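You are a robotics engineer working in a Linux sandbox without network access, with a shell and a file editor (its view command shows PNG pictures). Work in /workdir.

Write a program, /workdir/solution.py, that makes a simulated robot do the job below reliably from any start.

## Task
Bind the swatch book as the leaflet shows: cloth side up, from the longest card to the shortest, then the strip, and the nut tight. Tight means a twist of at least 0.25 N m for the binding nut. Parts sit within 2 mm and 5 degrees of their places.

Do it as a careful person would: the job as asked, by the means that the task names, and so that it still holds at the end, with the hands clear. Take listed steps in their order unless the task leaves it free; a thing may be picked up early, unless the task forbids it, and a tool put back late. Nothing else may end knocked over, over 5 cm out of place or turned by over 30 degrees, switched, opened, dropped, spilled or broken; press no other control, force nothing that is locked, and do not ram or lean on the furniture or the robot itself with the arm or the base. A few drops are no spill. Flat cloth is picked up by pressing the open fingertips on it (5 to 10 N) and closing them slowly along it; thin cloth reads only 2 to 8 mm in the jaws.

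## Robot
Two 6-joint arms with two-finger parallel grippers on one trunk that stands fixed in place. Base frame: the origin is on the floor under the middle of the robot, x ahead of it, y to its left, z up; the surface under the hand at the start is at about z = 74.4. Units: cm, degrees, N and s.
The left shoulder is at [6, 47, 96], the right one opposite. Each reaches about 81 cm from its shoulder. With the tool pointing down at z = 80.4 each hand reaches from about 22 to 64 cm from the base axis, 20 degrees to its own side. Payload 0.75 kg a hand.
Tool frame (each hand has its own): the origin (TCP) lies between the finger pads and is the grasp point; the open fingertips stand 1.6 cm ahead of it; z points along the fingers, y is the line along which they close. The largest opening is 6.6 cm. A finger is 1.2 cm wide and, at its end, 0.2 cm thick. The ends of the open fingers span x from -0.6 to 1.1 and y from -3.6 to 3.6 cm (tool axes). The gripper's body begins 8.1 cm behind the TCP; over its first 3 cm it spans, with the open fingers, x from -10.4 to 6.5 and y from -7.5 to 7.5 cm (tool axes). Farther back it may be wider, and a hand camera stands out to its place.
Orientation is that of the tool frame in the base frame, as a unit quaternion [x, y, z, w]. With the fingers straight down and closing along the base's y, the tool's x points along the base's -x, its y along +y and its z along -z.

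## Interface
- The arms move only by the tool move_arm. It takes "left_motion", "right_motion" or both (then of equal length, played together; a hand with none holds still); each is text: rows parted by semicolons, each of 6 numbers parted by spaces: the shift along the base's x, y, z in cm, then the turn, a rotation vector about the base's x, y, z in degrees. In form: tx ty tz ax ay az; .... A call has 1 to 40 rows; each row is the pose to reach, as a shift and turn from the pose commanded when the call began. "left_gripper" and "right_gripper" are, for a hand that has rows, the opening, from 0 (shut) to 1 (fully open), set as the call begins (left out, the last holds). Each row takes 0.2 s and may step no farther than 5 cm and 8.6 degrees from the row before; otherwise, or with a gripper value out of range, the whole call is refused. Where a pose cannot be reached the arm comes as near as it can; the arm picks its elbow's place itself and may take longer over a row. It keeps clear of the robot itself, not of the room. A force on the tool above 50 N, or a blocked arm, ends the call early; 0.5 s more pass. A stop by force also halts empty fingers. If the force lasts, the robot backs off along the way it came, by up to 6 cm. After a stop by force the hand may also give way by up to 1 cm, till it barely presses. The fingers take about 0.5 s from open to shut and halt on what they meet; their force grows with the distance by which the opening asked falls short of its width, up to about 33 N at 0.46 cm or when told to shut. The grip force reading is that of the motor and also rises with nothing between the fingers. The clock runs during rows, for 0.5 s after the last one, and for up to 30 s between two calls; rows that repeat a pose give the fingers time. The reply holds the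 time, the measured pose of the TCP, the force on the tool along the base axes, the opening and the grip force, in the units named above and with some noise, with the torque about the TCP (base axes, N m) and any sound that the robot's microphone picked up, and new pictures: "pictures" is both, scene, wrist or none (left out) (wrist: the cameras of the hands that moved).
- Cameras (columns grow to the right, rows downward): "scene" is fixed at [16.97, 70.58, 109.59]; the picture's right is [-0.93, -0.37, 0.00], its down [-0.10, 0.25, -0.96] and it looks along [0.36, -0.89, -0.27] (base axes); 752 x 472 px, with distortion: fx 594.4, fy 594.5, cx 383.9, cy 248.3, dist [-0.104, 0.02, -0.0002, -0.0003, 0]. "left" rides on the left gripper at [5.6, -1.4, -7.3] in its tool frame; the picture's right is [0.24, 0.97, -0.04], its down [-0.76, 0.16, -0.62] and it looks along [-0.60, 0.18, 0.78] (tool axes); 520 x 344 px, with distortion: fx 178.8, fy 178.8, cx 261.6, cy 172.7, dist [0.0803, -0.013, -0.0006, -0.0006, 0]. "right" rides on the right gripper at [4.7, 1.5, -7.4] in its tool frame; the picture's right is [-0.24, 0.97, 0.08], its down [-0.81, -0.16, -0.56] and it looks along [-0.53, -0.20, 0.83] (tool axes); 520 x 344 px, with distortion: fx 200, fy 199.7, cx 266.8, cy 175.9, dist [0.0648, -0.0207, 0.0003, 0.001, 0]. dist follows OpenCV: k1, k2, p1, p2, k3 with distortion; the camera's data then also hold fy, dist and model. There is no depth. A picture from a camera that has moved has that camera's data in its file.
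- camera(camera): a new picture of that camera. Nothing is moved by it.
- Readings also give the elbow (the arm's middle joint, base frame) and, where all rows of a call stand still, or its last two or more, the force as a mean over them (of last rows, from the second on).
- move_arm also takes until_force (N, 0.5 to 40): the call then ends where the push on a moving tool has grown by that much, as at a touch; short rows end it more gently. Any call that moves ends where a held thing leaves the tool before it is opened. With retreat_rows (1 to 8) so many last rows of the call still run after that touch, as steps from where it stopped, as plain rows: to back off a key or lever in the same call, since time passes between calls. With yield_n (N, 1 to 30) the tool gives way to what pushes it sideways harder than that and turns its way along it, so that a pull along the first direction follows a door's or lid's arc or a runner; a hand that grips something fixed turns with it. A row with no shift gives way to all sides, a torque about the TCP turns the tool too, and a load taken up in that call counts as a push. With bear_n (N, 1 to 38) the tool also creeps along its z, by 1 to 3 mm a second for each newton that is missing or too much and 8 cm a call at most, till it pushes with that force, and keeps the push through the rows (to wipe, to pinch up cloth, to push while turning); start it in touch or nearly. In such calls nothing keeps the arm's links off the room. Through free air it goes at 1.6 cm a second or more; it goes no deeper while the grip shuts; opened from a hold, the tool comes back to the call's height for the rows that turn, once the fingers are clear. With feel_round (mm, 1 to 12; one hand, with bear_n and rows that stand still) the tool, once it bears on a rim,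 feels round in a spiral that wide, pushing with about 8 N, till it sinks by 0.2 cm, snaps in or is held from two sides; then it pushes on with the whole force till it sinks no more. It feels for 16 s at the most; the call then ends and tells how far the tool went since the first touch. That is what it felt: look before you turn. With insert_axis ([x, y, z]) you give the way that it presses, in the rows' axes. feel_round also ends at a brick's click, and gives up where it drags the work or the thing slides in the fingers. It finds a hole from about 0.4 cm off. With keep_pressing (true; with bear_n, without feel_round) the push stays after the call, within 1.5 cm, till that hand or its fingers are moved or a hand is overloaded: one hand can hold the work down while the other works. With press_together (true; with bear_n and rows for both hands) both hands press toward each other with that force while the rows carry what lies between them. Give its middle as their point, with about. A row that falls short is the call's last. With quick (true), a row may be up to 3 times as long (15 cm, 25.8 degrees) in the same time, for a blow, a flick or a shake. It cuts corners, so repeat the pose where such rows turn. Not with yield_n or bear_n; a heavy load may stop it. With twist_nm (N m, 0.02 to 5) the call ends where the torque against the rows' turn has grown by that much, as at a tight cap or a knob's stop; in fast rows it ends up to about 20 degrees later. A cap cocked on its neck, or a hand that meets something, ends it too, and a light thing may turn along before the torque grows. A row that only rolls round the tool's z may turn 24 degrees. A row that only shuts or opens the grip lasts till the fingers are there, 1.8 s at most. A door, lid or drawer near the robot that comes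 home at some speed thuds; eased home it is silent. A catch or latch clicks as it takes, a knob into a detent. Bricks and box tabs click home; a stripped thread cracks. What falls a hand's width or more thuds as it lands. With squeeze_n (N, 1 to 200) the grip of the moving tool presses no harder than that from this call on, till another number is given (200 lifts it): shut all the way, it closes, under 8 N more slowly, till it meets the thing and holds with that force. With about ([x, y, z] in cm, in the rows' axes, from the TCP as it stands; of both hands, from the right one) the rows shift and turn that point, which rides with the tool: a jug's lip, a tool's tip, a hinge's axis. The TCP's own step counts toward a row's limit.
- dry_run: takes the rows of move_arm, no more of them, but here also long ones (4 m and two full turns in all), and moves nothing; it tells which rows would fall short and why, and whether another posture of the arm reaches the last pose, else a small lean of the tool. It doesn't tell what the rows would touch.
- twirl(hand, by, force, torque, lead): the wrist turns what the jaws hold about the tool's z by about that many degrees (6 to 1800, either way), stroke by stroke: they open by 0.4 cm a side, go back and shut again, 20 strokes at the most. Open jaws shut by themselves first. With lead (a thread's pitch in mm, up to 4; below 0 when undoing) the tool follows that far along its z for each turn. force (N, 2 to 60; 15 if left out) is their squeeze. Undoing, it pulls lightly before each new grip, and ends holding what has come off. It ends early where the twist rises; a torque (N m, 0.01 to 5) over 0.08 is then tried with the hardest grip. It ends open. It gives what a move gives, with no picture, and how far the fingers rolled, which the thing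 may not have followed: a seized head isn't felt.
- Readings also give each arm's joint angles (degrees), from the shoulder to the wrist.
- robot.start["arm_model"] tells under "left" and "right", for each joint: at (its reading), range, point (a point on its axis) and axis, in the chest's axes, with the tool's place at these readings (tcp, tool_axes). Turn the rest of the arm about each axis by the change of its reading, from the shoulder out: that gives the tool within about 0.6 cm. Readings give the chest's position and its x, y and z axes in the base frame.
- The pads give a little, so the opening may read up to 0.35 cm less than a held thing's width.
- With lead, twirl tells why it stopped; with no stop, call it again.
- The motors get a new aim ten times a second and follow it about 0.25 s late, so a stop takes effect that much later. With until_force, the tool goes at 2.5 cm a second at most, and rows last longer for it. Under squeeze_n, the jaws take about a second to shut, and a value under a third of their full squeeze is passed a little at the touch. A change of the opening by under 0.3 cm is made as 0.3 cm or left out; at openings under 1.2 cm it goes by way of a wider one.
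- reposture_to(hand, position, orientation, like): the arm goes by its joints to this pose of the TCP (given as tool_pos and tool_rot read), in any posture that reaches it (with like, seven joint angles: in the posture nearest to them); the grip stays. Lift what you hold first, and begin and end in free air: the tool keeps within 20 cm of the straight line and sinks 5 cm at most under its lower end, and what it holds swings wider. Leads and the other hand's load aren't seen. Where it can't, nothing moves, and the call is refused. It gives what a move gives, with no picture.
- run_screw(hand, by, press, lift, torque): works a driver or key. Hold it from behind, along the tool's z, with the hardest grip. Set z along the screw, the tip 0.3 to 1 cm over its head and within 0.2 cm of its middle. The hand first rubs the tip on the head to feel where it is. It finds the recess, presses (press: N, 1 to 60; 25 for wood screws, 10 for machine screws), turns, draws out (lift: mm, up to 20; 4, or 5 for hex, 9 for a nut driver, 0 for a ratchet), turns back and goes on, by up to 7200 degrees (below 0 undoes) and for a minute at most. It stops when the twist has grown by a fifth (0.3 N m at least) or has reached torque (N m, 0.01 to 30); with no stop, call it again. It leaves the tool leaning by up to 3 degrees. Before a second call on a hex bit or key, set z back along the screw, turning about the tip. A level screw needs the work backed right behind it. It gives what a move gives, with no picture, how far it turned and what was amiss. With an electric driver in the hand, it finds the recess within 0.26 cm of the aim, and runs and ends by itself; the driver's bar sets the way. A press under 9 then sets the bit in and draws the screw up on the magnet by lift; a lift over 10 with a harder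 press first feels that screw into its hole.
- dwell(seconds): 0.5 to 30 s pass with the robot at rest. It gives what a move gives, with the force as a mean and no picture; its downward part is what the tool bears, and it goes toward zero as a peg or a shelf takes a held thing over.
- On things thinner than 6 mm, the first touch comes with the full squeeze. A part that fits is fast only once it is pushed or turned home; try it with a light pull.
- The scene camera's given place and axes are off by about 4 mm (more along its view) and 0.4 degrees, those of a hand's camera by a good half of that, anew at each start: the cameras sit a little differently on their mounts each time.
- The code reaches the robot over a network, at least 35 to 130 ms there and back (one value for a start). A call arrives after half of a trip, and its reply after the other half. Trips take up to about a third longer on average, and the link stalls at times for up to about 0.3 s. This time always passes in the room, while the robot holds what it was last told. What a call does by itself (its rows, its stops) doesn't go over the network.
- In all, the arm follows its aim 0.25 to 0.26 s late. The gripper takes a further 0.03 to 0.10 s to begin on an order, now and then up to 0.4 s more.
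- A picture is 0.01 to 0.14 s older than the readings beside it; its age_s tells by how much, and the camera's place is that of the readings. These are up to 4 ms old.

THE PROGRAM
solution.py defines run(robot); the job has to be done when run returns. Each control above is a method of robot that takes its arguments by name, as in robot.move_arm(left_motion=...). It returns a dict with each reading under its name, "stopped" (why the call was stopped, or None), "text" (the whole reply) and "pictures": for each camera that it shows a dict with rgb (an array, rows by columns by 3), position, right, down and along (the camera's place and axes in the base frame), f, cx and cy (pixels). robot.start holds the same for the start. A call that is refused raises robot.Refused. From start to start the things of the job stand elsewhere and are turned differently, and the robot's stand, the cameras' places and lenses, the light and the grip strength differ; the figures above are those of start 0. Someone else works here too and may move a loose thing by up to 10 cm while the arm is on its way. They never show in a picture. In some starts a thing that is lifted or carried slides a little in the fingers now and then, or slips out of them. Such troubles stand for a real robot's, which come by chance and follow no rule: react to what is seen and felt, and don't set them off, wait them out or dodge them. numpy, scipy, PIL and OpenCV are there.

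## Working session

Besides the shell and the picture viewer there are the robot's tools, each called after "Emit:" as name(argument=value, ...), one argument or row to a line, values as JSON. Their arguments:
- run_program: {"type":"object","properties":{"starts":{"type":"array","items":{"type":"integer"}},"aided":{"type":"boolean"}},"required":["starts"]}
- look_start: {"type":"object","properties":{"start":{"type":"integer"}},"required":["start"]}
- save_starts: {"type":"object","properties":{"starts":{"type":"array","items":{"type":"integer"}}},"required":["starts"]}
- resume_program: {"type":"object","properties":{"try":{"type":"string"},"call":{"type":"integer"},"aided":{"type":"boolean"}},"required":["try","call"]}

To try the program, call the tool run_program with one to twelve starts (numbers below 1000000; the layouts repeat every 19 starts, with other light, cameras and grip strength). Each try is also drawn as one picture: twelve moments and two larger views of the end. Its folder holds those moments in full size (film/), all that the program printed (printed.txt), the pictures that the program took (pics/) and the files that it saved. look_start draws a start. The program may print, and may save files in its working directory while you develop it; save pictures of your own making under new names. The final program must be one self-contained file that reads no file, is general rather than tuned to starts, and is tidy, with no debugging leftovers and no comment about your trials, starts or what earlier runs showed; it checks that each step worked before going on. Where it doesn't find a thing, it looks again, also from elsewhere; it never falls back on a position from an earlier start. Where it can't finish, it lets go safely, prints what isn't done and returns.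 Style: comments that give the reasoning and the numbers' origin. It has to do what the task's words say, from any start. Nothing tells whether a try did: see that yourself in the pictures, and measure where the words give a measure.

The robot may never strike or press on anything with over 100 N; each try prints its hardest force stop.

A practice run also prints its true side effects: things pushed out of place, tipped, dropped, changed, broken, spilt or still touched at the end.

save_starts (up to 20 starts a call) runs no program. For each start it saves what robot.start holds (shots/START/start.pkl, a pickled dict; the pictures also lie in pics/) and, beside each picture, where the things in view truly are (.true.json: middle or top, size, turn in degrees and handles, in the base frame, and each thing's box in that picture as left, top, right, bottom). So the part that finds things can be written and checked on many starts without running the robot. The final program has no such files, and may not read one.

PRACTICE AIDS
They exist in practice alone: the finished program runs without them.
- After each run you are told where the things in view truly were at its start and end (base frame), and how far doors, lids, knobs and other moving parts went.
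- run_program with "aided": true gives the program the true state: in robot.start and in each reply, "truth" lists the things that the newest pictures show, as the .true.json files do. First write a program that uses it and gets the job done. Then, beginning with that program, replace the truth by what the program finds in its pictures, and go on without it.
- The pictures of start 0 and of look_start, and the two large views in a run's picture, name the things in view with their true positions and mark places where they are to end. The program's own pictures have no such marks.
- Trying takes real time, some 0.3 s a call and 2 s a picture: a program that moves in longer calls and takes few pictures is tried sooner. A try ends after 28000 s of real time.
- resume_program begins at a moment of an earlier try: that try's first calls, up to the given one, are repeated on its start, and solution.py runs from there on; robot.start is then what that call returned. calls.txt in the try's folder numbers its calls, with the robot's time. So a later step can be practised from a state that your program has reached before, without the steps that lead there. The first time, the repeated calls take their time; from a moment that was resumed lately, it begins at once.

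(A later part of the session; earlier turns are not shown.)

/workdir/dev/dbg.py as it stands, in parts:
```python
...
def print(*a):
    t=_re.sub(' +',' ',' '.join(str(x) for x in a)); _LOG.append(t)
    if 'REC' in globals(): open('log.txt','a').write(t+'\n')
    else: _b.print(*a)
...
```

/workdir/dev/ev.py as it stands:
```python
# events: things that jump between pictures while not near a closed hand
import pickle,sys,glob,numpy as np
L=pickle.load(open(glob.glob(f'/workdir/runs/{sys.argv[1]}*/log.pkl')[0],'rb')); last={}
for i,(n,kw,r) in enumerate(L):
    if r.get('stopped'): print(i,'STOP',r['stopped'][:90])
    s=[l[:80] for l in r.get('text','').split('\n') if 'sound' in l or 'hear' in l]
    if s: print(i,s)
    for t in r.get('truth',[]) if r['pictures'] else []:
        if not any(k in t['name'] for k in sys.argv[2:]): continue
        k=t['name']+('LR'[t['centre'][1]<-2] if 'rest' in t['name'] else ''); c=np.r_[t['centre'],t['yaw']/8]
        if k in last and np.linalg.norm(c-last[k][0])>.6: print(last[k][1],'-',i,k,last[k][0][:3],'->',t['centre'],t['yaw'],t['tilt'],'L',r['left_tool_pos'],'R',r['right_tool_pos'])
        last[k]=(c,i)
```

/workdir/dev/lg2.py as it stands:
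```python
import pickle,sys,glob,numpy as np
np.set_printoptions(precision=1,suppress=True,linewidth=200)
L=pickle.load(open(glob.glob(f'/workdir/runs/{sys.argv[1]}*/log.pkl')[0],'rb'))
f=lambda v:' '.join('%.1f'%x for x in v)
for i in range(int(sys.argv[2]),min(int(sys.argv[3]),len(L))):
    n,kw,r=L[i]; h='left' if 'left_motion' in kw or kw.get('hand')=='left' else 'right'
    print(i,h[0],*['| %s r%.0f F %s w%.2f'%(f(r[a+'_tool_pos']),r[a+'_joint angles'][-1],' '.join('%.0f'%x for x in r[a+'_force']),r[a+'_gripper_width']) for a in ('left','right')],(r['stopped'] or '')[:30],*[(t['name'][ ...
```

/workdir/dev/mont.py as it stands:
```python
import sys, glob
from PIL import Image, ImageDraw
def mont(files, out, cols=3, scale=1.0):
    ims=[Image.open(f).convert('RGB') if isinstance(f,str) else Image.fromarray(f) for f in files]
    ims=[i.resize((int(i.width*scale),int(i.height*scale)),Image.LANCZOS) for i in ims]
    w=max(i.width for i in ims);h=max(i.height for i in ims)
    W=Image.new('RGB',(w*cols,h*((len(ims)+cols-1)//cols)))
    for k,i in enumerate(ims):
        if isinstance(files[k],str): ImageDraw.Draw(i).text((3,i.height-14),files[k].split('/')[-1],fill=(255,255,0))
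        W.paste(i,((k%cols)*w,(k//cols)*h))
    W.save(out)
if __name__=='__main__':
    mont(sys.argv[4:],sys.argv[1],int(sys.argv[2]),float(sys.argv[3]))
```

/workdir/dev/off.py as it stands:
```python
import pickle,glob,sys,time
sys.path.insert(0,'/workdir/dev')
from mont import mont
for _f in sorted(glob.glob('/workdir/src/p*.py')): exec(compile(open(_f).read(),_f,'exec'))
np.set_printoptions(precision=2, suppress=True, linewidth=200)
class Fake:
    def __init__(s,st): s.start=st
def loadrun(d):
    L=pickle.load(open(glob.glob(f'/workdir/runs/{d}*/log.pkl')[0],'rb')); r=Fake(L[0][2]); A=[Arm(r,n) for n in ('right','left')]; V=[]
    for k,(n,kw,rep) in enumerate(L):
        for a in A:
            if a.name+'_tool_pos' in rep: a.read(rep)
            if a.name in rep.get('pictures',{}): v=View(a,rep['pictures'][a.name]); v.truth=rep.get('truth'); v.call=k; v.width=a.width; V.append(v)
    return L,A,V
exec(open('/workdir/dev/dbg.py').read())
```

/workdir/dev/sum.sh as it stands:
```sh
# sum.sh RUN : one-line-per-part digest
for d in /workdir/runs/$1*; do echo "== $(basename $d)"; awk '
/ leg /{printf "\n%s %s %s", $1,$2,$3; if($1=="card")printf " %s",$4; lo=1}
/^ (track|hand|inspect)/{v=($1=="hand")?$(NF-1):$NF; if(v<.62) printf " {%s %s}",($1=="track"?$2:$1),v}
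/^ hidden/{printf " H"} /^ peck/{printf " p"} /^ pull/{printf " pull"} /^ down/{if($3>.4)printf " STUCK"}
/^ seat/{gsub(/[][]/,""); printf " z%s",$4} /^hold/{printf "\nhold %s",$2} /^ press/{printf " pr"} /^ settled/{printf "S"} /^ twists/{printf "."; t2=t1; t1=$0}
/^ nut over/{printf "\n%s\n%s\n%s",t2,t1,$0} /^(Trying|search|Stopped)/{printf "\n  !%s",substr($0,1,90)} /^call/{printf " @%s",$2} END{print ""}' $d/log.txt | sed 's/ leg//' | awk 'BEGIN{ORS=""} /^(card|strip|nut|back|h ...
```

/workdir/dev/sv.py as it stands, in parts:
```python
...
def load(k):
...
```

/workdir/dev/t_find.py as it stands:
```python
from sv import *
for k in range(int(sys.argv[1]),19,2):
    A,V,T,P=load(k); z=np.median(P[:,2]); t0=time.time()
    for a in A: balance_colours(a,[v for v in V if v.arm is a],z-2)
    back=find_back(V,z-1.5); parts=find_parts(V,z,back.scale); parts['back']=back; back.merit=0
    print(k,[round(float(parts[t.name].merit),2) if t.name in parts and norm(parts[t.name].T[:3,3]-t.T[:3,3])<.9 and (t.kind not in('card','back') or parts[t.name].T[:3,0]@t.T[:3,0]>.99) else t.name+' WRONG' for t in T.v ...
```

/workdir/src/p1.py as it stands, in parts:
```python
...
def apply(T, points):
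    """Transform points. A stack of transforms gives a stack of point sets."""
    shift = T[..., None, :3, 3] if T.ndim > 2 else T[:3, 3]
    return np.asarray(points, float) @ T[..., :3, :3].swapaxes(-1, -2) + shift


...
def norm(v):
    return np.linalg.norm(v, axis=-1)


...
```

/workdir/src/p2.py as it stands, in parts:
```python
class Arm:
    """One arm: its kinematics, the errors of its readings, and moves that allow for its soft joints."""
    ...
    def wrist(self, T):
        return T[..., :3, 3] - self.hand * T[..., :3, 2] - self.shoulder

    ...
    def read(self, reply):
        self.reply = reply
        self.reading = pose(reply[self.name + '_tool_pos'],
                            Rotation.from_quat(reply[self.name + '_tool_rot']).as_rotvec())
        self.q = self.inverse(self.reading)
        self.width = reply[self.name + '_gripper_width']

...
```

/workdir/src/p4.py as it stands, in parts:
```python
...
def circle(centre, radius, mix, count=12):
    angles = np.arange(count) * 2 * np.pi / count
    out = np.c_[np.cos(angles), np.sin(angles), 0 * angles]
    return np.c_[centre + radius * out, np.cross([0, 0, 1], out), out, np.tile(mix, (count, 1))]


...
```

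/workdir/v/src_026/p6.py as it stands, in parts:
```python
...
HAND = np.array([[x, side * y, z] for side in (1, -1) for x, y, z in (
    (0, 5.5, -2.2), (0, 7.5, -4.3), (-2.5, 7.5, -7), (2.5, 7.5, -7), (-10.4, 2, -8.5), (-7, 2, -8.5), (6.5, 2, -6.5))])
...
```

```bash
cd /workdir
python - <<'EOF'
import pickle
L=pickle.load(open('runs/027_start4/log.pkl','rb'))
for i in (507,508,509,510,514): print(i,L[i][1].get('right_motion','')[-60:],'\n',L[i][2]['right_joint angles'],L[i][2]['right_tool_pos'],L[i][2]['right_elbow'],L[i][2]['text'][:420].replace('\n',' | '))
import collections,re
C=collections.Counter()
for i,(n,kw,r) in enumerate(L):
    for l in r.get('text','').split('\n'):
        if not re.match(r'(left|right|chest|clock|picture)',l): C[re.sub(r'[-\d.]+','#',l)[:200]]+=1
for k,v in C.most_common(12): print(v,k)
for i in range(660,700):
    r=L[i][2]
    if r['right_gripper_width']<.1 and 'right_motion' in L[i][1]: print(i,r['right_joint angles'],r['right_tool_pos'])
print(L[0][2]['arm_model']['right']['range'])
EOF
```

```text
507 .4046 -1.2044; 0.2555 -0.4297 -4.7433 -0.7358 0.5019 -1.1125 
 [61.1, 18.7, 0.0, 127.6, -73.1, 19.7, -82.1] [31.29, -14.49, 80.78] [13.4, -33.59, 122.52] clock: 774.0 | left_tool_pos: [23.62, 34.08, 96.24] | left_tool_rot: [0.014, 1.0, -0.001, -0.006] | left_force: [5.1, -4.5, 0.7] | left_wrist_torque: [-0.14, -0.05, -0.04] | left_gripper_width: 6.13 | left_finger_force: 0.1 | left_joint angles: [35.8, -23.2, 0.0, 132.1, 0.5, 71.6, 34.0] | left_elbow: [0.8, 50.72, 125.9] | right_tool_pos: [31.29, -14.49, 80.78] | right_tool_rot: [0.925, 0.254, 0.28, -0.047] | right_force: [0.3, 1.3, 5.5] | r
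508 0.0000 0.0000 0.0000 0.0000 0.0000 -0.0000 
 [61.1, 18.7, 0.0, 127.6, -73.4, 19.7, -82.0] [31.3, -14.46, 80.79] [13.4, -33.59, 122.52] clock: 774.7 | left_tool_pos: [23.62, 34.08, 96.24] | left_tool_rot: [0.014, 1.0, -0.001, -0.006] | left_force: [5.5, -4.1, 1.0] | left_mean force: [4.53, -4.44, 0.49] | left_wrist_torque: [-0.09, -0.04, -0.05] | left_gripper_width: 6.13 | left_finger_force: 0.0 | left_joint angles: [35.8, -23.2, 0.0, 132.1, 0.5, 71.6, 34.0] | left_elbow: [0.8, 50.72, 125.9] | right_tool_pos: [31.3, -14.46, 80.79] | right_tool_rot: [0.924, 0.254, 0.281, -
509 -0.1885 0.6014; -0.3789 0.2700 -2.9934 0.2301 -0.1232 0.6817 
 [61.2, 18.7, 0.0, 127.6, -71.4, 20.1, -83.8] [31.2, -14.69, 80.69] [13.4, -33.59, 122.52] clock: 776.2 | left_tool_pos: [23.62, 34.08, 96.24] | left_tool_rot: [0.014, 1.0, -0.001, -0.006] | left_force: [4.2, -5.7, 1.0] | left_wrist_torque: [-0.11, -0.06, -0.09] | left_gripper_width: 6.13 | left_finger_force: 0.1 | left_joint angles: [35.8, -23.2, 0.0, 132.1, 0.5, 71.6, 34.0] | left_elbow: [0.8, 50.72, 125.9] | right_tool_pos: [31.2, -14.69, 80.69] | right_tool_rot: [0.926, 0.253, 0.277, -0.042] | right_force: [1.4, 0.3, 4.0] | r
510 .0564 -0.0706; -0.0597 -0.0225 -0.0891 -0.0593 0.1217 0.0396 
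 [61.3, 18.7, 0.0, 127.6, -72.3, 20.3, -82.9] [31.24, -14.63, 80.81] [13.31, -33.6, 122.51] clock: 778.0 | left_tool_pos: [23.62, 34.08, 96.24] | left_tool_rot: [0.014, 1.0, -0.001, -0.006] | left_force: [4.3, -4.3, 0.8] | left_wrist_torque: [-0.13, -0.09, -0.09] | left_gripper_width: 6.13 | left_finger_force: 0.0 | left_joint angles: [35.8, -23.2, 0.0, 132.1, 0.5, 71.6, 34.0] | left_elbow: [0.8, 50.72, 125.9] | right_tool_pos: [31.24, -14.63, 80.81] | right_tool_rot: [0.925, 0.252, 0.28, -0.042] | right_force: [2.1, 1.7, 4.3] | r
514 0.0922 0.0633; -0.0928 -0.0721 -1.5038 -0.0702 0.1248 0.0970 
 [61.2, 18.9, 0.0, 127.1, -69.6, 20.6, -85.6] [31.29, -14.63, 80.7] [13.41, -33.6, 122.51] clock: 787.3 | left_tool_pos: [23.61, 34.08, 96.24] | left_tool_rot: [0.014, 1.0, -0.001, -0.006] | left_force: [5.3, -4.4, 1.3] | left_wrist_torque: [-0.13, -0.04, -0.05] | left_gripper_width: 6.13 | left_finger_force: 0.0 | left_joint angles: [35.8, -23.2, 0.0, 132.1, 0.5, 71.6, 34.0] | left_elbow: [0.8, 50.72, 125.9] | right_tool_pos: [31.29, -14.63, 80.7] | right_tool_rot: [0.927, 0.253, 0.275, -0.039] | right_force: [1.9, 1.7, 2.8] | r
9 stopped in row # (right hand): the held thing left the tool; the commanded pose is now the measured one
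1 stopped in row # (left hand): the held thing left the tool; the commanded pose is now the measured one
[[-175.0, 175.0], [-104.0, 70.0], [0.0, 0.0], [2.0, 178.0], [-175.0, 175.0], [-105.0, 126.0], [-175.0, 175.0]]
```

```bash
cd /workdir/dev && cat > b6.py <<'EOF'
from off import *
B=np.array([[x,y,z] for x in (-10.4,) for y in (-2.5,2.5) for z in (-8.5,-13.5)])
for run in ('027_start4','027_start2','026_start0','026_start3','026_start7'):
    L=pickle.load(open(f'/workdir/runs/{run}/log.pkl','rb')); r=Fake(L[0][2]); A=[Arm(r,n) for n in ('right','left')]; rows=[]
    for k,(n,kw,rep) in enumerate(L):
        for a in A:
            if a.name+'_motion' in kw:
                p0=np.array(L[k-1][2][a.name+'_tool_pos']); a.read(rep); d=np.array([float(v) for v in kw[a.name+'_motion'].split(';')[-1].split()[:3]])
                short=norm(a.reading[:3,3]-p0-d); P=apply(a.reading,np.r_[B,HAND]); low=P[P[:,2]<90]
                if len(low) and low[:,0].min()<20.5 or short>2.2: rows.append((k,a.name[0],round(short,1),P[P[:,0].argmin()].round(1),(a.wrist(a.reading)+a.shoulder).round(1),a.reading[:3,3].round(1)))
    print(run); last=None
    for x in rows:
        if last is None or norm(x[3]-last)>1.2: print(*x)
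        last=x[3]
    del L
EOF
python b6.py | head -70; python - <<'EOF'
import json,cv2,numpy as np
d=json.load(open('/workdir/start0/pics/000_scene.json')); im=cv2.imread('/workdir/shots/0/pics/000_scene.png')
R=np.array([d['right'],d['down'],d['along']]); 
for x,c in ((12,(0,255,0)),(15,(0,255,255)),(18,(0,0,255))):
    P=np.array([[x,y,83.3] for y in np.arange(-55,40,1.)]); q=(P-d['position'])@R.T; u=q[:,:2]/q[:,2:]; r2=(u*u).sum(1,keepdims=True); u=u*(1-.104*r2+.02*r2*r2)*594.4+[383.9,248.3]
    for p in u.astype(int): cv2.circle(im,tuple(map(int,p)),1,c,-1)
cv2.imwrite('/workdir/v/a.png',im)
EOF
```

```text
027_start4
82 l 2.5 [45.   5.7 84.7] [46.4  7.  99.7] [53.7  5.  81.2]
95 l 2.5 [25.3  2.6 87.4] [32.9  9.9 98.3] [32.8  1.8 80. ]
186 l 2.4 [25.9 -1.5 87.7] [ 33.6   0.6 100.6] [33.4  0.7 80.7]
420 l 2.2 [37.1  9.2 88.4] [ 44.2   8.  101.7] [43.7  8.2 81.7]
494 r 2.3 [26.3 -2.1 87.2] [34.3  0.3 99.9] [33.8 -0.2 79.9]
503 r 0.3 [18.8 -8.6 91.1] [ 28.2  -9.  103. ] [ 25.  -12.8  83.7]
504 r 0.3 [ 18.9 -16.1  89.4] [ 26.1 -12.1 102.2] [ 27.2 -19.   83.5]
505 r 0.1 [ 16.6 -15.6  91.1] [ 23.7 -15.5 101.3] [ 31.5 -19.6  83.4]
506 r 0.1 [ 15.8 -20.1  89.3] [ 21.3 -19.1 100.5] [ 31.1 -14.5  83.6]
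507 r 1.9 [ 16.  -20.   86.3] [ 21.4 -19.1  97.5] [ 31.3 -14.5  80.8]
553 l 0.8 [16.  -0.6 92.9] [ 24.1  -1.1 105.7] [23.7 -1.  85.7]
554 l 0.4 [12.2 -3.5 95.8] [ 19.9   1.9 104. ] [21.7  5.2 84.4]
555 l 0.2 [ 8.8  3.9 92.3] [ 16.1   5.9 102.2] [23.4  6.3 83.6]
556 l 0.1 [ 7.7 13.9 89.5] [ 12.6  10.9 100.6] [19.2  2.4 83.7]
564 l 0.4 [ 7.9 13.6 90.7] [ 12.6  10.5 101.9] [19.8  2.4 85.1]
565 l 1.4 [ 7.7 13.7 89.1] [ 12.5  10.7 100.2] [19.4  2.4 83.4]
607 l 0.3 [12.9 14.  87.7] [ 19.8  19.5 100. ] [21.   9.1 83.1]
608 l 2.1 [12.7 14.2 85.4] [19.7 19.6 97.8] [20.8  9.2 80.7]
611 l 1.9 [12.2 14.6 87. ] [19.9 19.5 99.1] [19.9  9.6 81.8]
615 l 0.1 [11.8 14.  88.3] [ 20.   19.  100.1] [19.3  8.8 82.9]
616 l 1.1 [12.2 13.9 86.9] [20.1 19.  98.8] [19.9  8.9 81.6]
664 l 2.3 [34.8 16.5 85.5] [47.4 20.2 92.9] [37.3 15.2 76.5]
901 r 0.3 [18.4  0.9 87.7] [29.3  2.5 98.9] [28.8  2.  78.9]
902 r 0.1 [18.3  2.8 87.6] [29.3  2.5 98.9] [28.8  2.  78.9]
904 r 0.1 [18.7  5.3 87.6] [29.2  2.5 98.9] [28.8  2.2 78.9]
905 r 0.1 [19.3  7.1 87.6] [29.2  2.6 99. ] [28.7  2.2 79. ]
906 r 0.1 [20.4  8.7 87.6] [29.3  2.6 99. ] [28.8  2.1 79. ]
920 r 0.4 [12.8  2.8 93.1] [ 17.    3.3 107.6] [20.5  4.5 88. ]
944 r 0.4 [19.4 -0.4 87.6] [30.3  0.8 98.8] [29.9  0.4 78.8]
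945 r 0.1 [19.4  1.4 87.5] [30.3  0.8 98.8] [29.9  0.4 78.8]
985 r 0.3 [18.4  0.3 87.6] [29.3  1.8 98.8] [28.8  1.4 78.8]
986 r 0.1 [18.4  2.3 87.5] [29.3  1.8 98.8] [28.9  1.4 78.9]
988 r 0.0 [18.8  4.6 87.5] [29.3  1.8 98.8] [28.9  1.4 78.9]
992 r 0.2 [20.4 -4.6 87.7] [29.5  1.8 98.8] [29.   1.4 78.9]
1000 r 0.2 [18.2  0.6 87.7] [29.  2. 99.] [28.7  1.7 79. ]
1016 r 0.4 [12.   2.2 93.1] [ 16.2   2.8 107.6] [19.7  3.9 88. ]
1035 r 0.9 [18.8 -4.9 90.2] [ 27.4   1.8 101.4] [27.1  1.4 81.5]
1037 r 0.1 [18.7 -5.3 87.6] [27.4  1.4 98.9] [27.1  1.  78.9]
1040 r 0.3 [16.4 -0.3 87.5] [27.1  1.5 98.8] [26.8  1.1 78.8]
1041 r 0.1 [16.2  1.6 87.4] [27.   1.6 98.8] [26.8  1.2 78.8]
1042 r 0.0 [16.4  3.5 87.4] [27.   1.5 98.8] [26.7  1.2 78.8]
1044 r 0.1 [17.2  5.8 87.5] [27.1  1.5 98.9] [26.8  1.2 78.9]
1045 r 0.1 [18.1  7.4 87.5] [27.1  1.6 98.9] [26.8  1.2 78.9]
1046 r 0.2 [19.3 -0.5 86.1] [27.2  1.5 98.9] [26.9  1.1 79. ]
1048 r 1.2 [19.2 -0.7 90.6] [ 27.2   1.5 103.3] [26.8  0.9 83.4]
1060 r 0.2 [10.8  1.4 93.2] [ 15.    2.  107.6] [18.4  3.2 88. ]
1079 r 0.2 [19.8 -7.1 87.6] [28.7 -0.8 98.9] [28.4 -1.1 78.9]
1082 r 0.1 [17.8 -2.1 87.5] [28.6 -0.7 98.9] [28.4 -1.  78.9]
1083 r 0.0 [17.8 -0.2 87.5] [28.6 -0.7 98.9] [28.4 -1.1 78.9]
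1099 r 0.3 [12.1 -0.2 93.1] [ 16.3   0.2 107.6] [19.8  1.3 88. ]
1116 r 0.8 [18.6 -7.  90.3] [ 27.4  -0.4 101.5] [27.  -0.7 81.5]
1118 r 0.1 [18.6 -7.3 87.6] [27.4 -0.7 98.8] [27.1 -1.2 78.8]
1122 r 0.3 [16.4 -2.3 87.6] [27.2 -0.6 98.8] [26.7 -1.  78.8]
1123 r 0.1 [16.3 -0.3 87.5] [27.2 -0.6 98.8] [26.8 -0.9 78.8]
1124 r 0.1 [16.5  1.5 87.5] [27.2 -0.6 98.8] [26.7 -1.  78.8]
1125 r 0.1 [16.3 -1.7 87.6] [27.2 -0.6 98.8] [26.8 -1.  78.8]
1126 r 0.1 [16.3  0.2 87.6] [27.2 -0.6 98.8] [26.8 -0.9 78.9]
1127 r 0.1 [16.6  2.1 87.5] [27.2 -0.6 98.8] [26.8 -0.9 78.9]
1128 r 0.1 [17.4  3.8 87.4] [27.2 -0.6 98.8] [26.9 -1.  78.9]
1129 r 0.0 [18.3  5.4 87.4] [27.2 -0.6 98.8] [26.9 -0.9 78.9]
1130 r 0.0 [19.3 -2.5 86. ] [27.2 -0.6 98.8] [26.9 -1.  78.9]
1131 r 0.1 [19.  -1.2 86. ] [27.2 -0.6 98.8] [26.8 -1.  78.9]
1133 r 0.1 [18.3 -7.1 87.6] [27.2 -0.6 98.8] [26.8 -1.  78.8]
1136 r 0.2 [16.2 -2.1 87.6] [27.1 -0.5 98.8] [26.7 -0.9 78.8]
1137 r 0.1 [16.2 -0.3 87.6] [27.1 -0.5 98.8] [26.7 -0.9 78.8]
1138 r 0.0 [16.4  1.7 87.5] [27.1 -0.5 98.8] [26.7 -0.8 78.9]
1139 r 0.1 [16.2 -1.6 87.6] [27.1 -0.6 98.8] [26.6 -0.9 78.9]
1140 r 0.1 [17.3  3.9 87.4] [27.1 -0.6 98.8] [26.8 -0.9 78.9]
1141 r 0.0 [18.2  5.4 87.4] [27.1 -0.6 98.8] [26.8 -0.9 78.9]Exception ignored on flushing sys.stdout:
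BrokenPipeError: [Errno 32] Broken pipe
```

View /workdir/v/a.png

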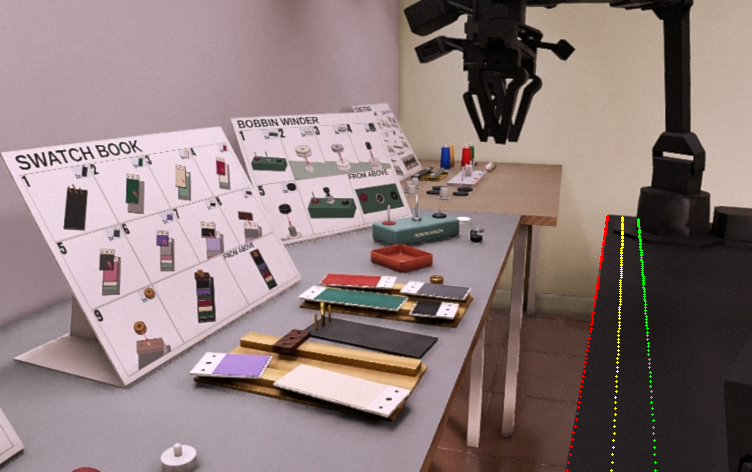

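```bash
cd /workdir && awk '/^card 1 leg/{f=1} f' runs/027_start4/log.txt | head -16 | cut -c1-120; cat > dev/tags.py <<'EOF'
EOF
rm dev/tags.py; cd dev; python - <<'EOF'
import cv2
from mont import mont
ims=[cv2.imread(f'/workdir/runs/027_start{s}/d{n:03d}.jpg')[...,::-1] for s,n in ((4,3),(4,4),(4,5),(2,8),(2,9),(2,22))]
mont([cv2.resize(i,None,fx=.7,fy=.7,interpolation=cv2.INTER_AREA) for i in ims],'/workdir/v/a.png',2)
EOF
```

```text
card 1 leg 1.4 left [-0.15 0. 0.94 -0. 24. 0. ] False call 69
 track card 1 [ 0.02 -0.06 0.03 -0.16] 0.76
 track card 1 [ 0.01 -0.03 0.02 -0.08] 0.65
 track card 1 [0.03 0.01 0.02 0.01] 0.61
 err [ 0.11 -0. 0.15] [-1.1, -0.1, 3.0] lack 0.00
 hand [ 0.19 -0.04 0.08 0.55 0.23 -0.15] 0.50 5.23
 hand [-0.1 0.01 -0.09 -0.07 2. 0.34] 0.53 5.23
 track back [-0. -0. 0. -0.4] 0.70
 hand [ 0.1 -0.01 0.1 0.3 -2.33 -0.24] 0.63 5.23
 track back [ 0.17 0.02 -0.01 0.1 ] 0.97
 peck [-0.18 0.02 -0.01] [-4.4, 5.3, 9.9]
 hand [ 0.03 -0. 0.02 0.09 -0.2 -0. ] 0.62 5.23
 track back [-0.13 -0.11 -0.01 0.13] 0.97
 true [-0.23 0.1 3.87] seen [-0.02 0.12 3.9 ] book [ 0.4 -0.03 0.09]
 hand [0.01 0. 0. 0.23 0.04 0.03] 0.51 5.23
 track back [-0.03 -0.04 -0.01 -0.16] 0.97
```

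View /workdir/v/a.png

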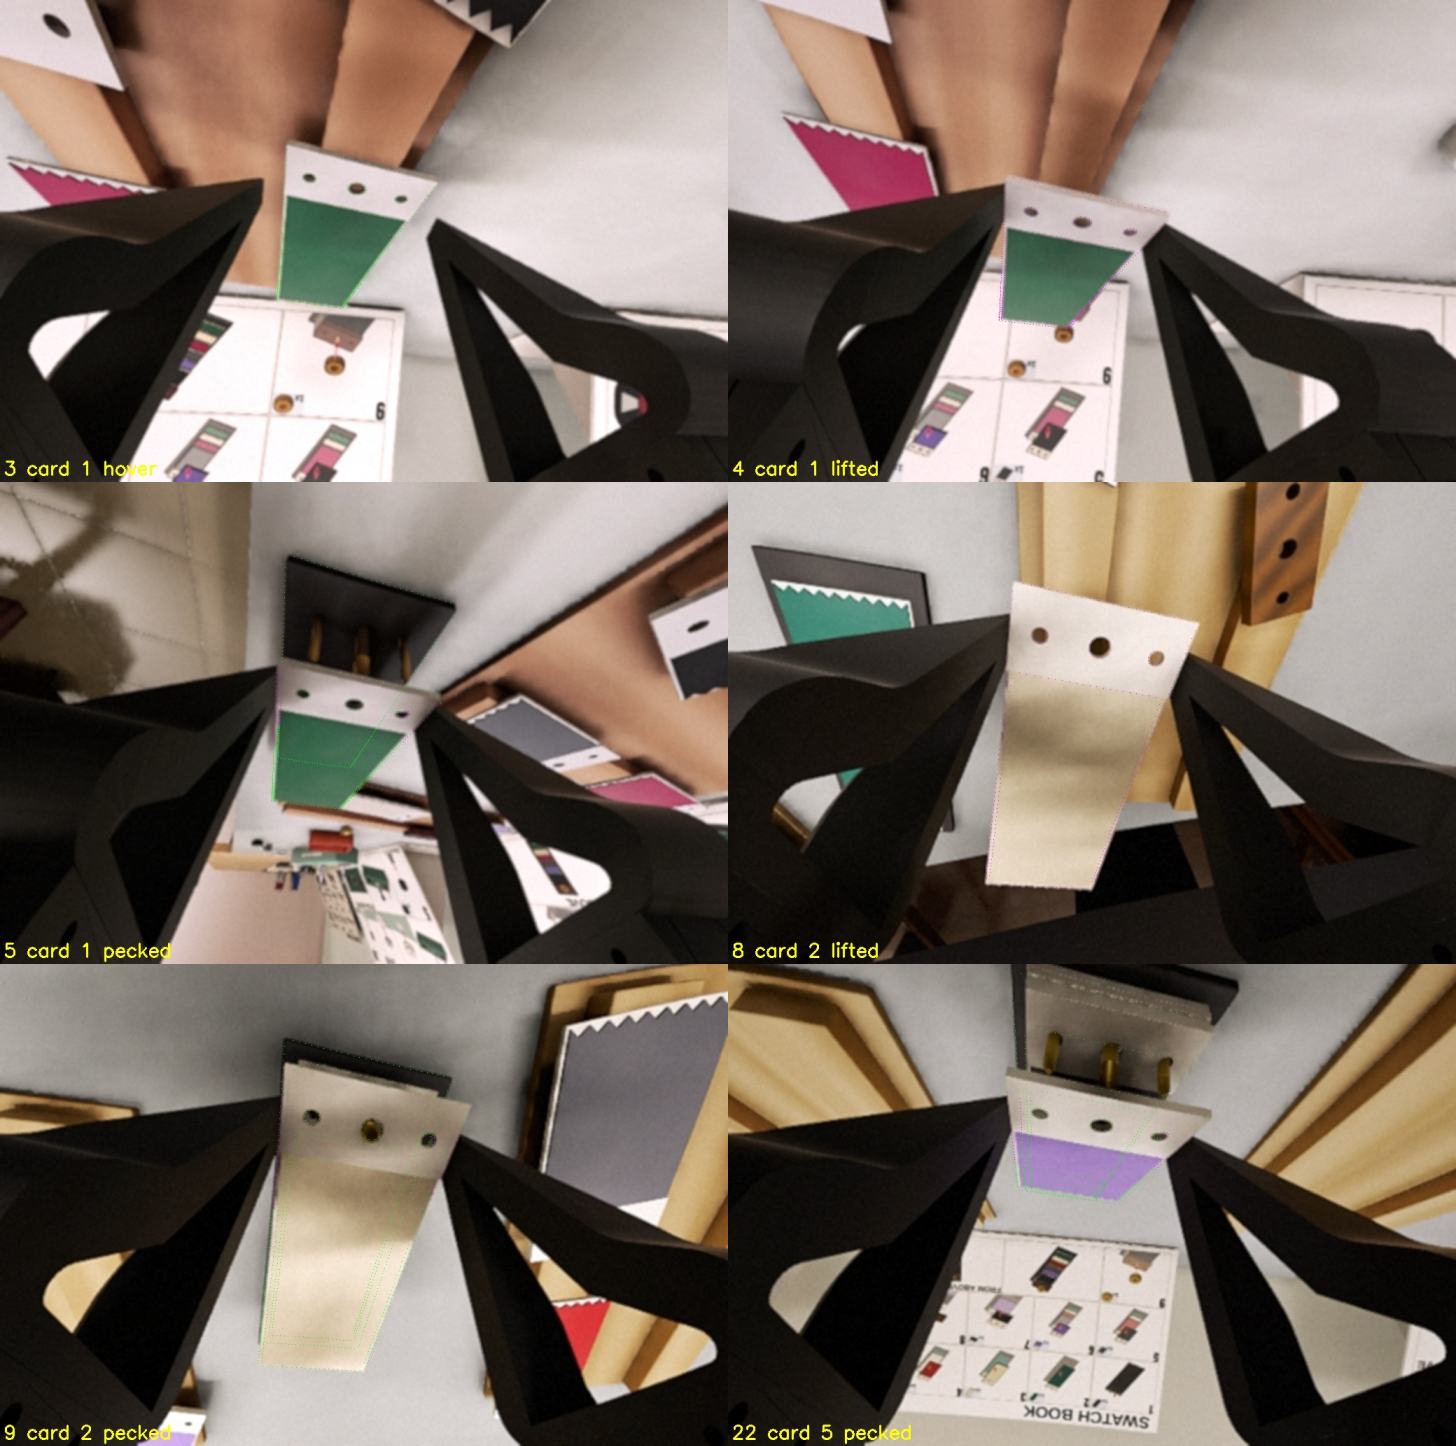

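```bash
cd /workdir && wc -l src/*.py && cat src/p1.py src/p2.py
```

```text
   83 src/p1.py
  162 src/p2.py
  136 src/p3.py
  203 src/p4.py
  227 src/p5.py
  202 src/p6.py
  520 src/p7.py
 1533 total
import copy
from contextlib import suppress

import cv2
import numpy as np
from scipy.optimize import least_squares
from scipy.spatial.transform import Rotation

DEG = np.pi / 180


class Failed(Exception):
    """A step that could not be done."""


class Hopeless(Exception):
    """A reason to give up."""


class Lost(Failed):
    def __init__(self, part):
        super().__init__('the %s is not where it was' % part.name)
        self.part = part


def pose(shift=(0, 0, 0), turn=(0, 0, 0)):
    """4 x 4 transform from a shift and a rotation vector."""
    T = np.eye(4)
    T[:3, :3] = cv2.Rodrigues(np.array(turn, float))[0]
    T[:3, 3] = shift
    return T


def at(x=0., y=0., z=0., yaw=0.):
    return pose((x, y, z), (0, 0, yaw))


def pitch(angle):
    return pose(turn=(0, angle, 0))


def inv(T):
    return np.linalg.inv(T)


def apply(T, points):
    """Transform points. A stack of transforms gives a stack of point sets."""
    shift = T[..., None, :3, 3] if T.ndim > 2 else T[:3, 3]
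    return np.asarray(points, float) @ T[..., :3, :3].swapaxes(-1, -2) + shift


def rotvec(T):
    return Rotation.from_matrix(T[:3, :3]).as_rotvec()


def yaw_of(T):
    return np.arctan2(-T[0, 1], T[1, 1])


def tilt_of(T):
    return np.arccos(np.clip(T[..., 2, 2], -1, 1))


def level(T):
    return at(*T[:3, 3], yaw_of(T))


def squared(T):
    """A lying part's tilt is measured to about 3 degrees: less than 4 is taken as none."""
    return level(T) if tilt_of(T) < 4 * DEG else T


def wrap(angle):
    return (angle + np.pi) % (2 * np.pi) - np.pi


def norm(v):
    return np.linalg.norm(v, axis=-1)


def unit(v):
    return v / (norm(v)[..., None] + 1e-9)


class Arm:
    """One arm: its kinematics, the errors of its readings, and moves that allow for its soft joints."""

    # A joint starts to move only when its aim leads it by about this much (friction).
    FRICTION = np.array([.3, .72, .42, .1, .1, .32]) * DEG

    def __init__(self, robot, name):
        self.robot, self.name = robot, name
        self.side = 1 if name == 'left' else -1
        model = robot.start['arm_model'][name]
        points = np.array(model['point'])
        self.shoulder = np.round(points[1] + robot.start['chest position'], 1)
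        self.upper, self.fore = norm(points[3] - points[1]), norm(points[5] - points[3])
        self.hand = norm(model['tcp'] - points[5])
        # The upper arm is cranked: it leans by a fixed angle more than the shoulder reads.
        elbow, outward = points[3] - points[1], unit((points[5] - points[1])[:2])
        self.crank = np.arctan2(elbow[:2] @ outward, elbow[2]) - model['at'][1] * DEG
        self.limits = np.delete(model['range'], 2, axis=0) * DEG
        # Errors found by calibration: joint zeros (6), camera in the tool (3), foot of the arm (3).
        self.errors = np.zeros(12)
        self.friction, self.drift = self.FRICTION.copy(), np.zeros(6)
        self.aim, self.balance = None, np.ones(3, np.float32)
        self.read(robot.start)
        picture = robot.start['pictures'][name]
        axes = np.array([picture['right'], picture['down'], picture['along']]).T
        self.mount = inv(self.reading) @ pose(picture['position'], rotvec(axes))

    def forward(self, q):
        return (at(*self.shoulder, q[0]) @ pitch(q[1] + self.crank) @ at(z=self.upper)
                @ pitch(q[2] - self.crank) @ at(z=self.fore, yaw=q[3])
                @ pitch(q[4]) @ at(z=self.hand, yaw=q[5]))

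    def wrist(self, T):
        return T[..., :3, 3] - self.hand * T[..., :3, 2] - self.shoulder

    def inverse(self, T, least_bend=0.):
        w = self.wrist(T).reshape(-1, 3)
        bend = np.arccos(np.clip((norm(w) ** 2 - self.upper ** 2 - self.fore ** 2) / (2 * self.upper * self.fore),
                                 -1, np.cos(least_bend)))
        waist = np.arctan2(w[:, 1], w[:, 0])
        rise = (np.arctan2(norm(w[:, :2]), w[:, 2])
                - np.arctan2(self.fore * np.sin(bend), self.upper + self.fore * np.cos(bend)))
        M = Rotation.from_euler('ZY', np.c_[waist, rise + bend]).inv().as_matrix() @ T.reshape(-1, 4, 4)[:, :3, :3]
        q = np.c_[waist, rise - self.crank, bend + self.crank, np.arctan2(M[:, 1, 2], M[:, 0, 2]),
                  tilt_of(M), np.arctan2(M[:, 2, 1], -M[:, 2, 0])]
        return q.reshape(*T.shape[:-2], 6)

    def true_pose(self, q):
        return at(*self.errors[9:]) @ self.forward(q + self.errors[:6])

    def joints_for(self, T):
        q = self.inverse(at(*-self.errors[9:]) @ T, self.least_bend) - self.errors[:6]
        q[..., 5] = wrap(q[..., 5])
        return q

    @property
    def least_bend(self):
        """Fully stretched, the arm can't be steered along its length."""
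        return 14 * DEG + max(self.errors[2], 0)

    @property
    def tool(self):
        return self.true_pose(self.q)

    def strain(self, T):
        """A cost of true poses: 0 with room to spare, about 3 at the end of the reach or of a joint, steep beyond."""
        reach = (self.upper + self.fore) * np.cos(self.least_bend / 2)
        spare = reach - norm(self.wrist(T) - self.errors[9:])
        q = self.joints_for(T)
        play = np.minimum(q - self.limits[:, 0], self.limits[:, 1] - q) / DEG / [3, 1.2, 3, 3, 3, 4]
        spare = np.minimum(spare, play.min(-1) - 1)
        return np.maximum(3 - spare, 0) ** 2 / 3 + 50 * np.maximum(-spare, 0)

    def read(self, reply):
        self.reply = reply
        self.reading = pose(reply[self.name + '_tool_pos'],
                            Rotation.from_quat(reply[self.name + '_tool_rot']).as_rotvec())
        self.q = self.inverse(self.reading)
        self.width = reply[self.name + '_gripper_width']

    def sag(self, q):
        """The lead that shoulder and elbow need to carry the arm's weight: it grows with the lever."""
        lever = self.upper * np.sin(q[1] + self.crank) + self.fore * np.sin(q[1] + q[2])
        return np.array([0, -1.35 * lever / 55, -.5, 0, 0, 0]) * DEG + self.drift

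    def reposture(self, T):
        """Go by the joints to a pose as read. After it the arm's aim is known exactly."""
        self.read(self.robot.reposture_to(hand=self.name, position=T[:3, 3].tolist(),
                                          orientation=Rotation.from_matrix(T[:3, :3]).as_quat().tolist()))
        self.aim = T

    def send(self, aims, opening=None, **options):
        rows = [np.r_[T[:3, 3] - self.aim[:3, 3], rotvec(T @ inv(self.aim)) / DEG] for T in aims]
        options[self.name + '_motion'] = '; '.join(' '.join('%.4f' % v for v in row) for row in rows)
        if opening is not None:
            options[self.name + '_gripper'] = float(np.clip(opening / OPENING, 0, 1))
        self.read(self.robot.move_arm(**options))
        self.aim = aims[-1]
        if self.reply['stopped']:
            self.aim = self.forward(self.q + self.sag(self.q))
            raise Failed(self.reply['stopped'])

    def move(self, goal, step=3., learn=True, **options):
        """Move the joints evenly to a true pose, each led by its friction and its load."""
        end = np.clip(self.joints_for(goal), self.limits[:, 0] + DEG, self.limits[:, 1] - DEG)
        start, way = self.q, end - self.q
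        sense = np.clip(way / (.08 * DEG), -1, 1)
        lead = sense * self.friction
        marks = [self.forward(start + way * s) for s in np.linspace(0, 1, 9)]
        count = max(max(norm(b[:3, 3] - a[:3, 3]) / step, norm(rotvec(b @ inv(a))) / (8 * DEG))
                    for a, b in zip(marks, marks[1:])) * 8
        shares = np.linspace(0, 1, int(count) + 2)
        if count > 1:
            shares = np.r_[shares[:-1], 1 - .3 * shares[1], 1]
        aims = [self.forward(q + lead + self.sag(q)) for q in start + shares[:, None] * way]
        slack = aims[0][:3, 3] - self.aim[:3, 3]
        aims[:0] = [at(*slack * s) @ self.aim for s in np.linspace(0, 1, int(norm(slack) / 4) + 2)[1:-1]]
        for i in range(0, len(aims), 20):
            self.send(aims[i:i + 20], **options)
        if learn:
            miss = np.clip(end - self.q, -.5 * DEG, .5 * DEG)
            self.drift += .15 * miss
            self.friction = np.clip(self.friction + .05 * miss * sense, .6 * self.FRICTION, 1.5 * self.FRICTION)

    def settle(self, goal, within, tries=5):
        """Each move ends a millimetre or so off, by chance: repeat it till the readings are near enough."""
        for _ in range(tries):
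            self.move(goal, step=1)
            if np.all(np.abs(apply(inv(goal), self.tool[:3, 3])) < within):
                break

    def relax(self):
        """Take back the lead, so that friction holds every joint against the aim's noise."""
        self.send([self.forward(self.q + self.sag(self.q))])

    def swing(self, goal, **options):
        """A long move. It goes by stages, so that the hand turns about the vertical and its load stays level."""
        start, way, tool = self.q, self.joints_for(goal) - self.q, self.tool
        turn = way[0] - way[5]
        turn += wrap(yaw_of(goal @ inv(tool)) - turn)
        lean = rotvec(inv(at(yaw=turn) @ tool) @ goal)
        for s in np.linspace(0, 1, int(np.abs(way).max() / (50 * DEG)) + 2)[1:-1]:
            T = at(yaw=s * turn) @ tool @ pose(turn=s * lean)
            self.move(at(*self.wrist(self.true_pose(start + s * way)) - self.wrist(T)) @ T, **options)
        self.move(goal, **options)

    def roll(self, angle, rate):
        """Turn the hand about its own axis by `rate` a row. Returns the torque about that axis."""
        self.send([self.aim @ at(yaw=a) for a in np.linspace(0, angle, int(abs(angle) / rate) + 2)[1:]])
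        return abs(self.reply[self.name + '_wrist_torque'] @ self.reading[:3, 2])

    def grip(self, opening, rows=3, **options):
        self.send([self.aim] * rows, opening, **options)

    def look(self):
        self.send([self.aim], pictures='wrist')
        return View(self, self.reply['pictures'][self.name])


OPENING = 6.6
DOWN = pitch(np.pi)
```

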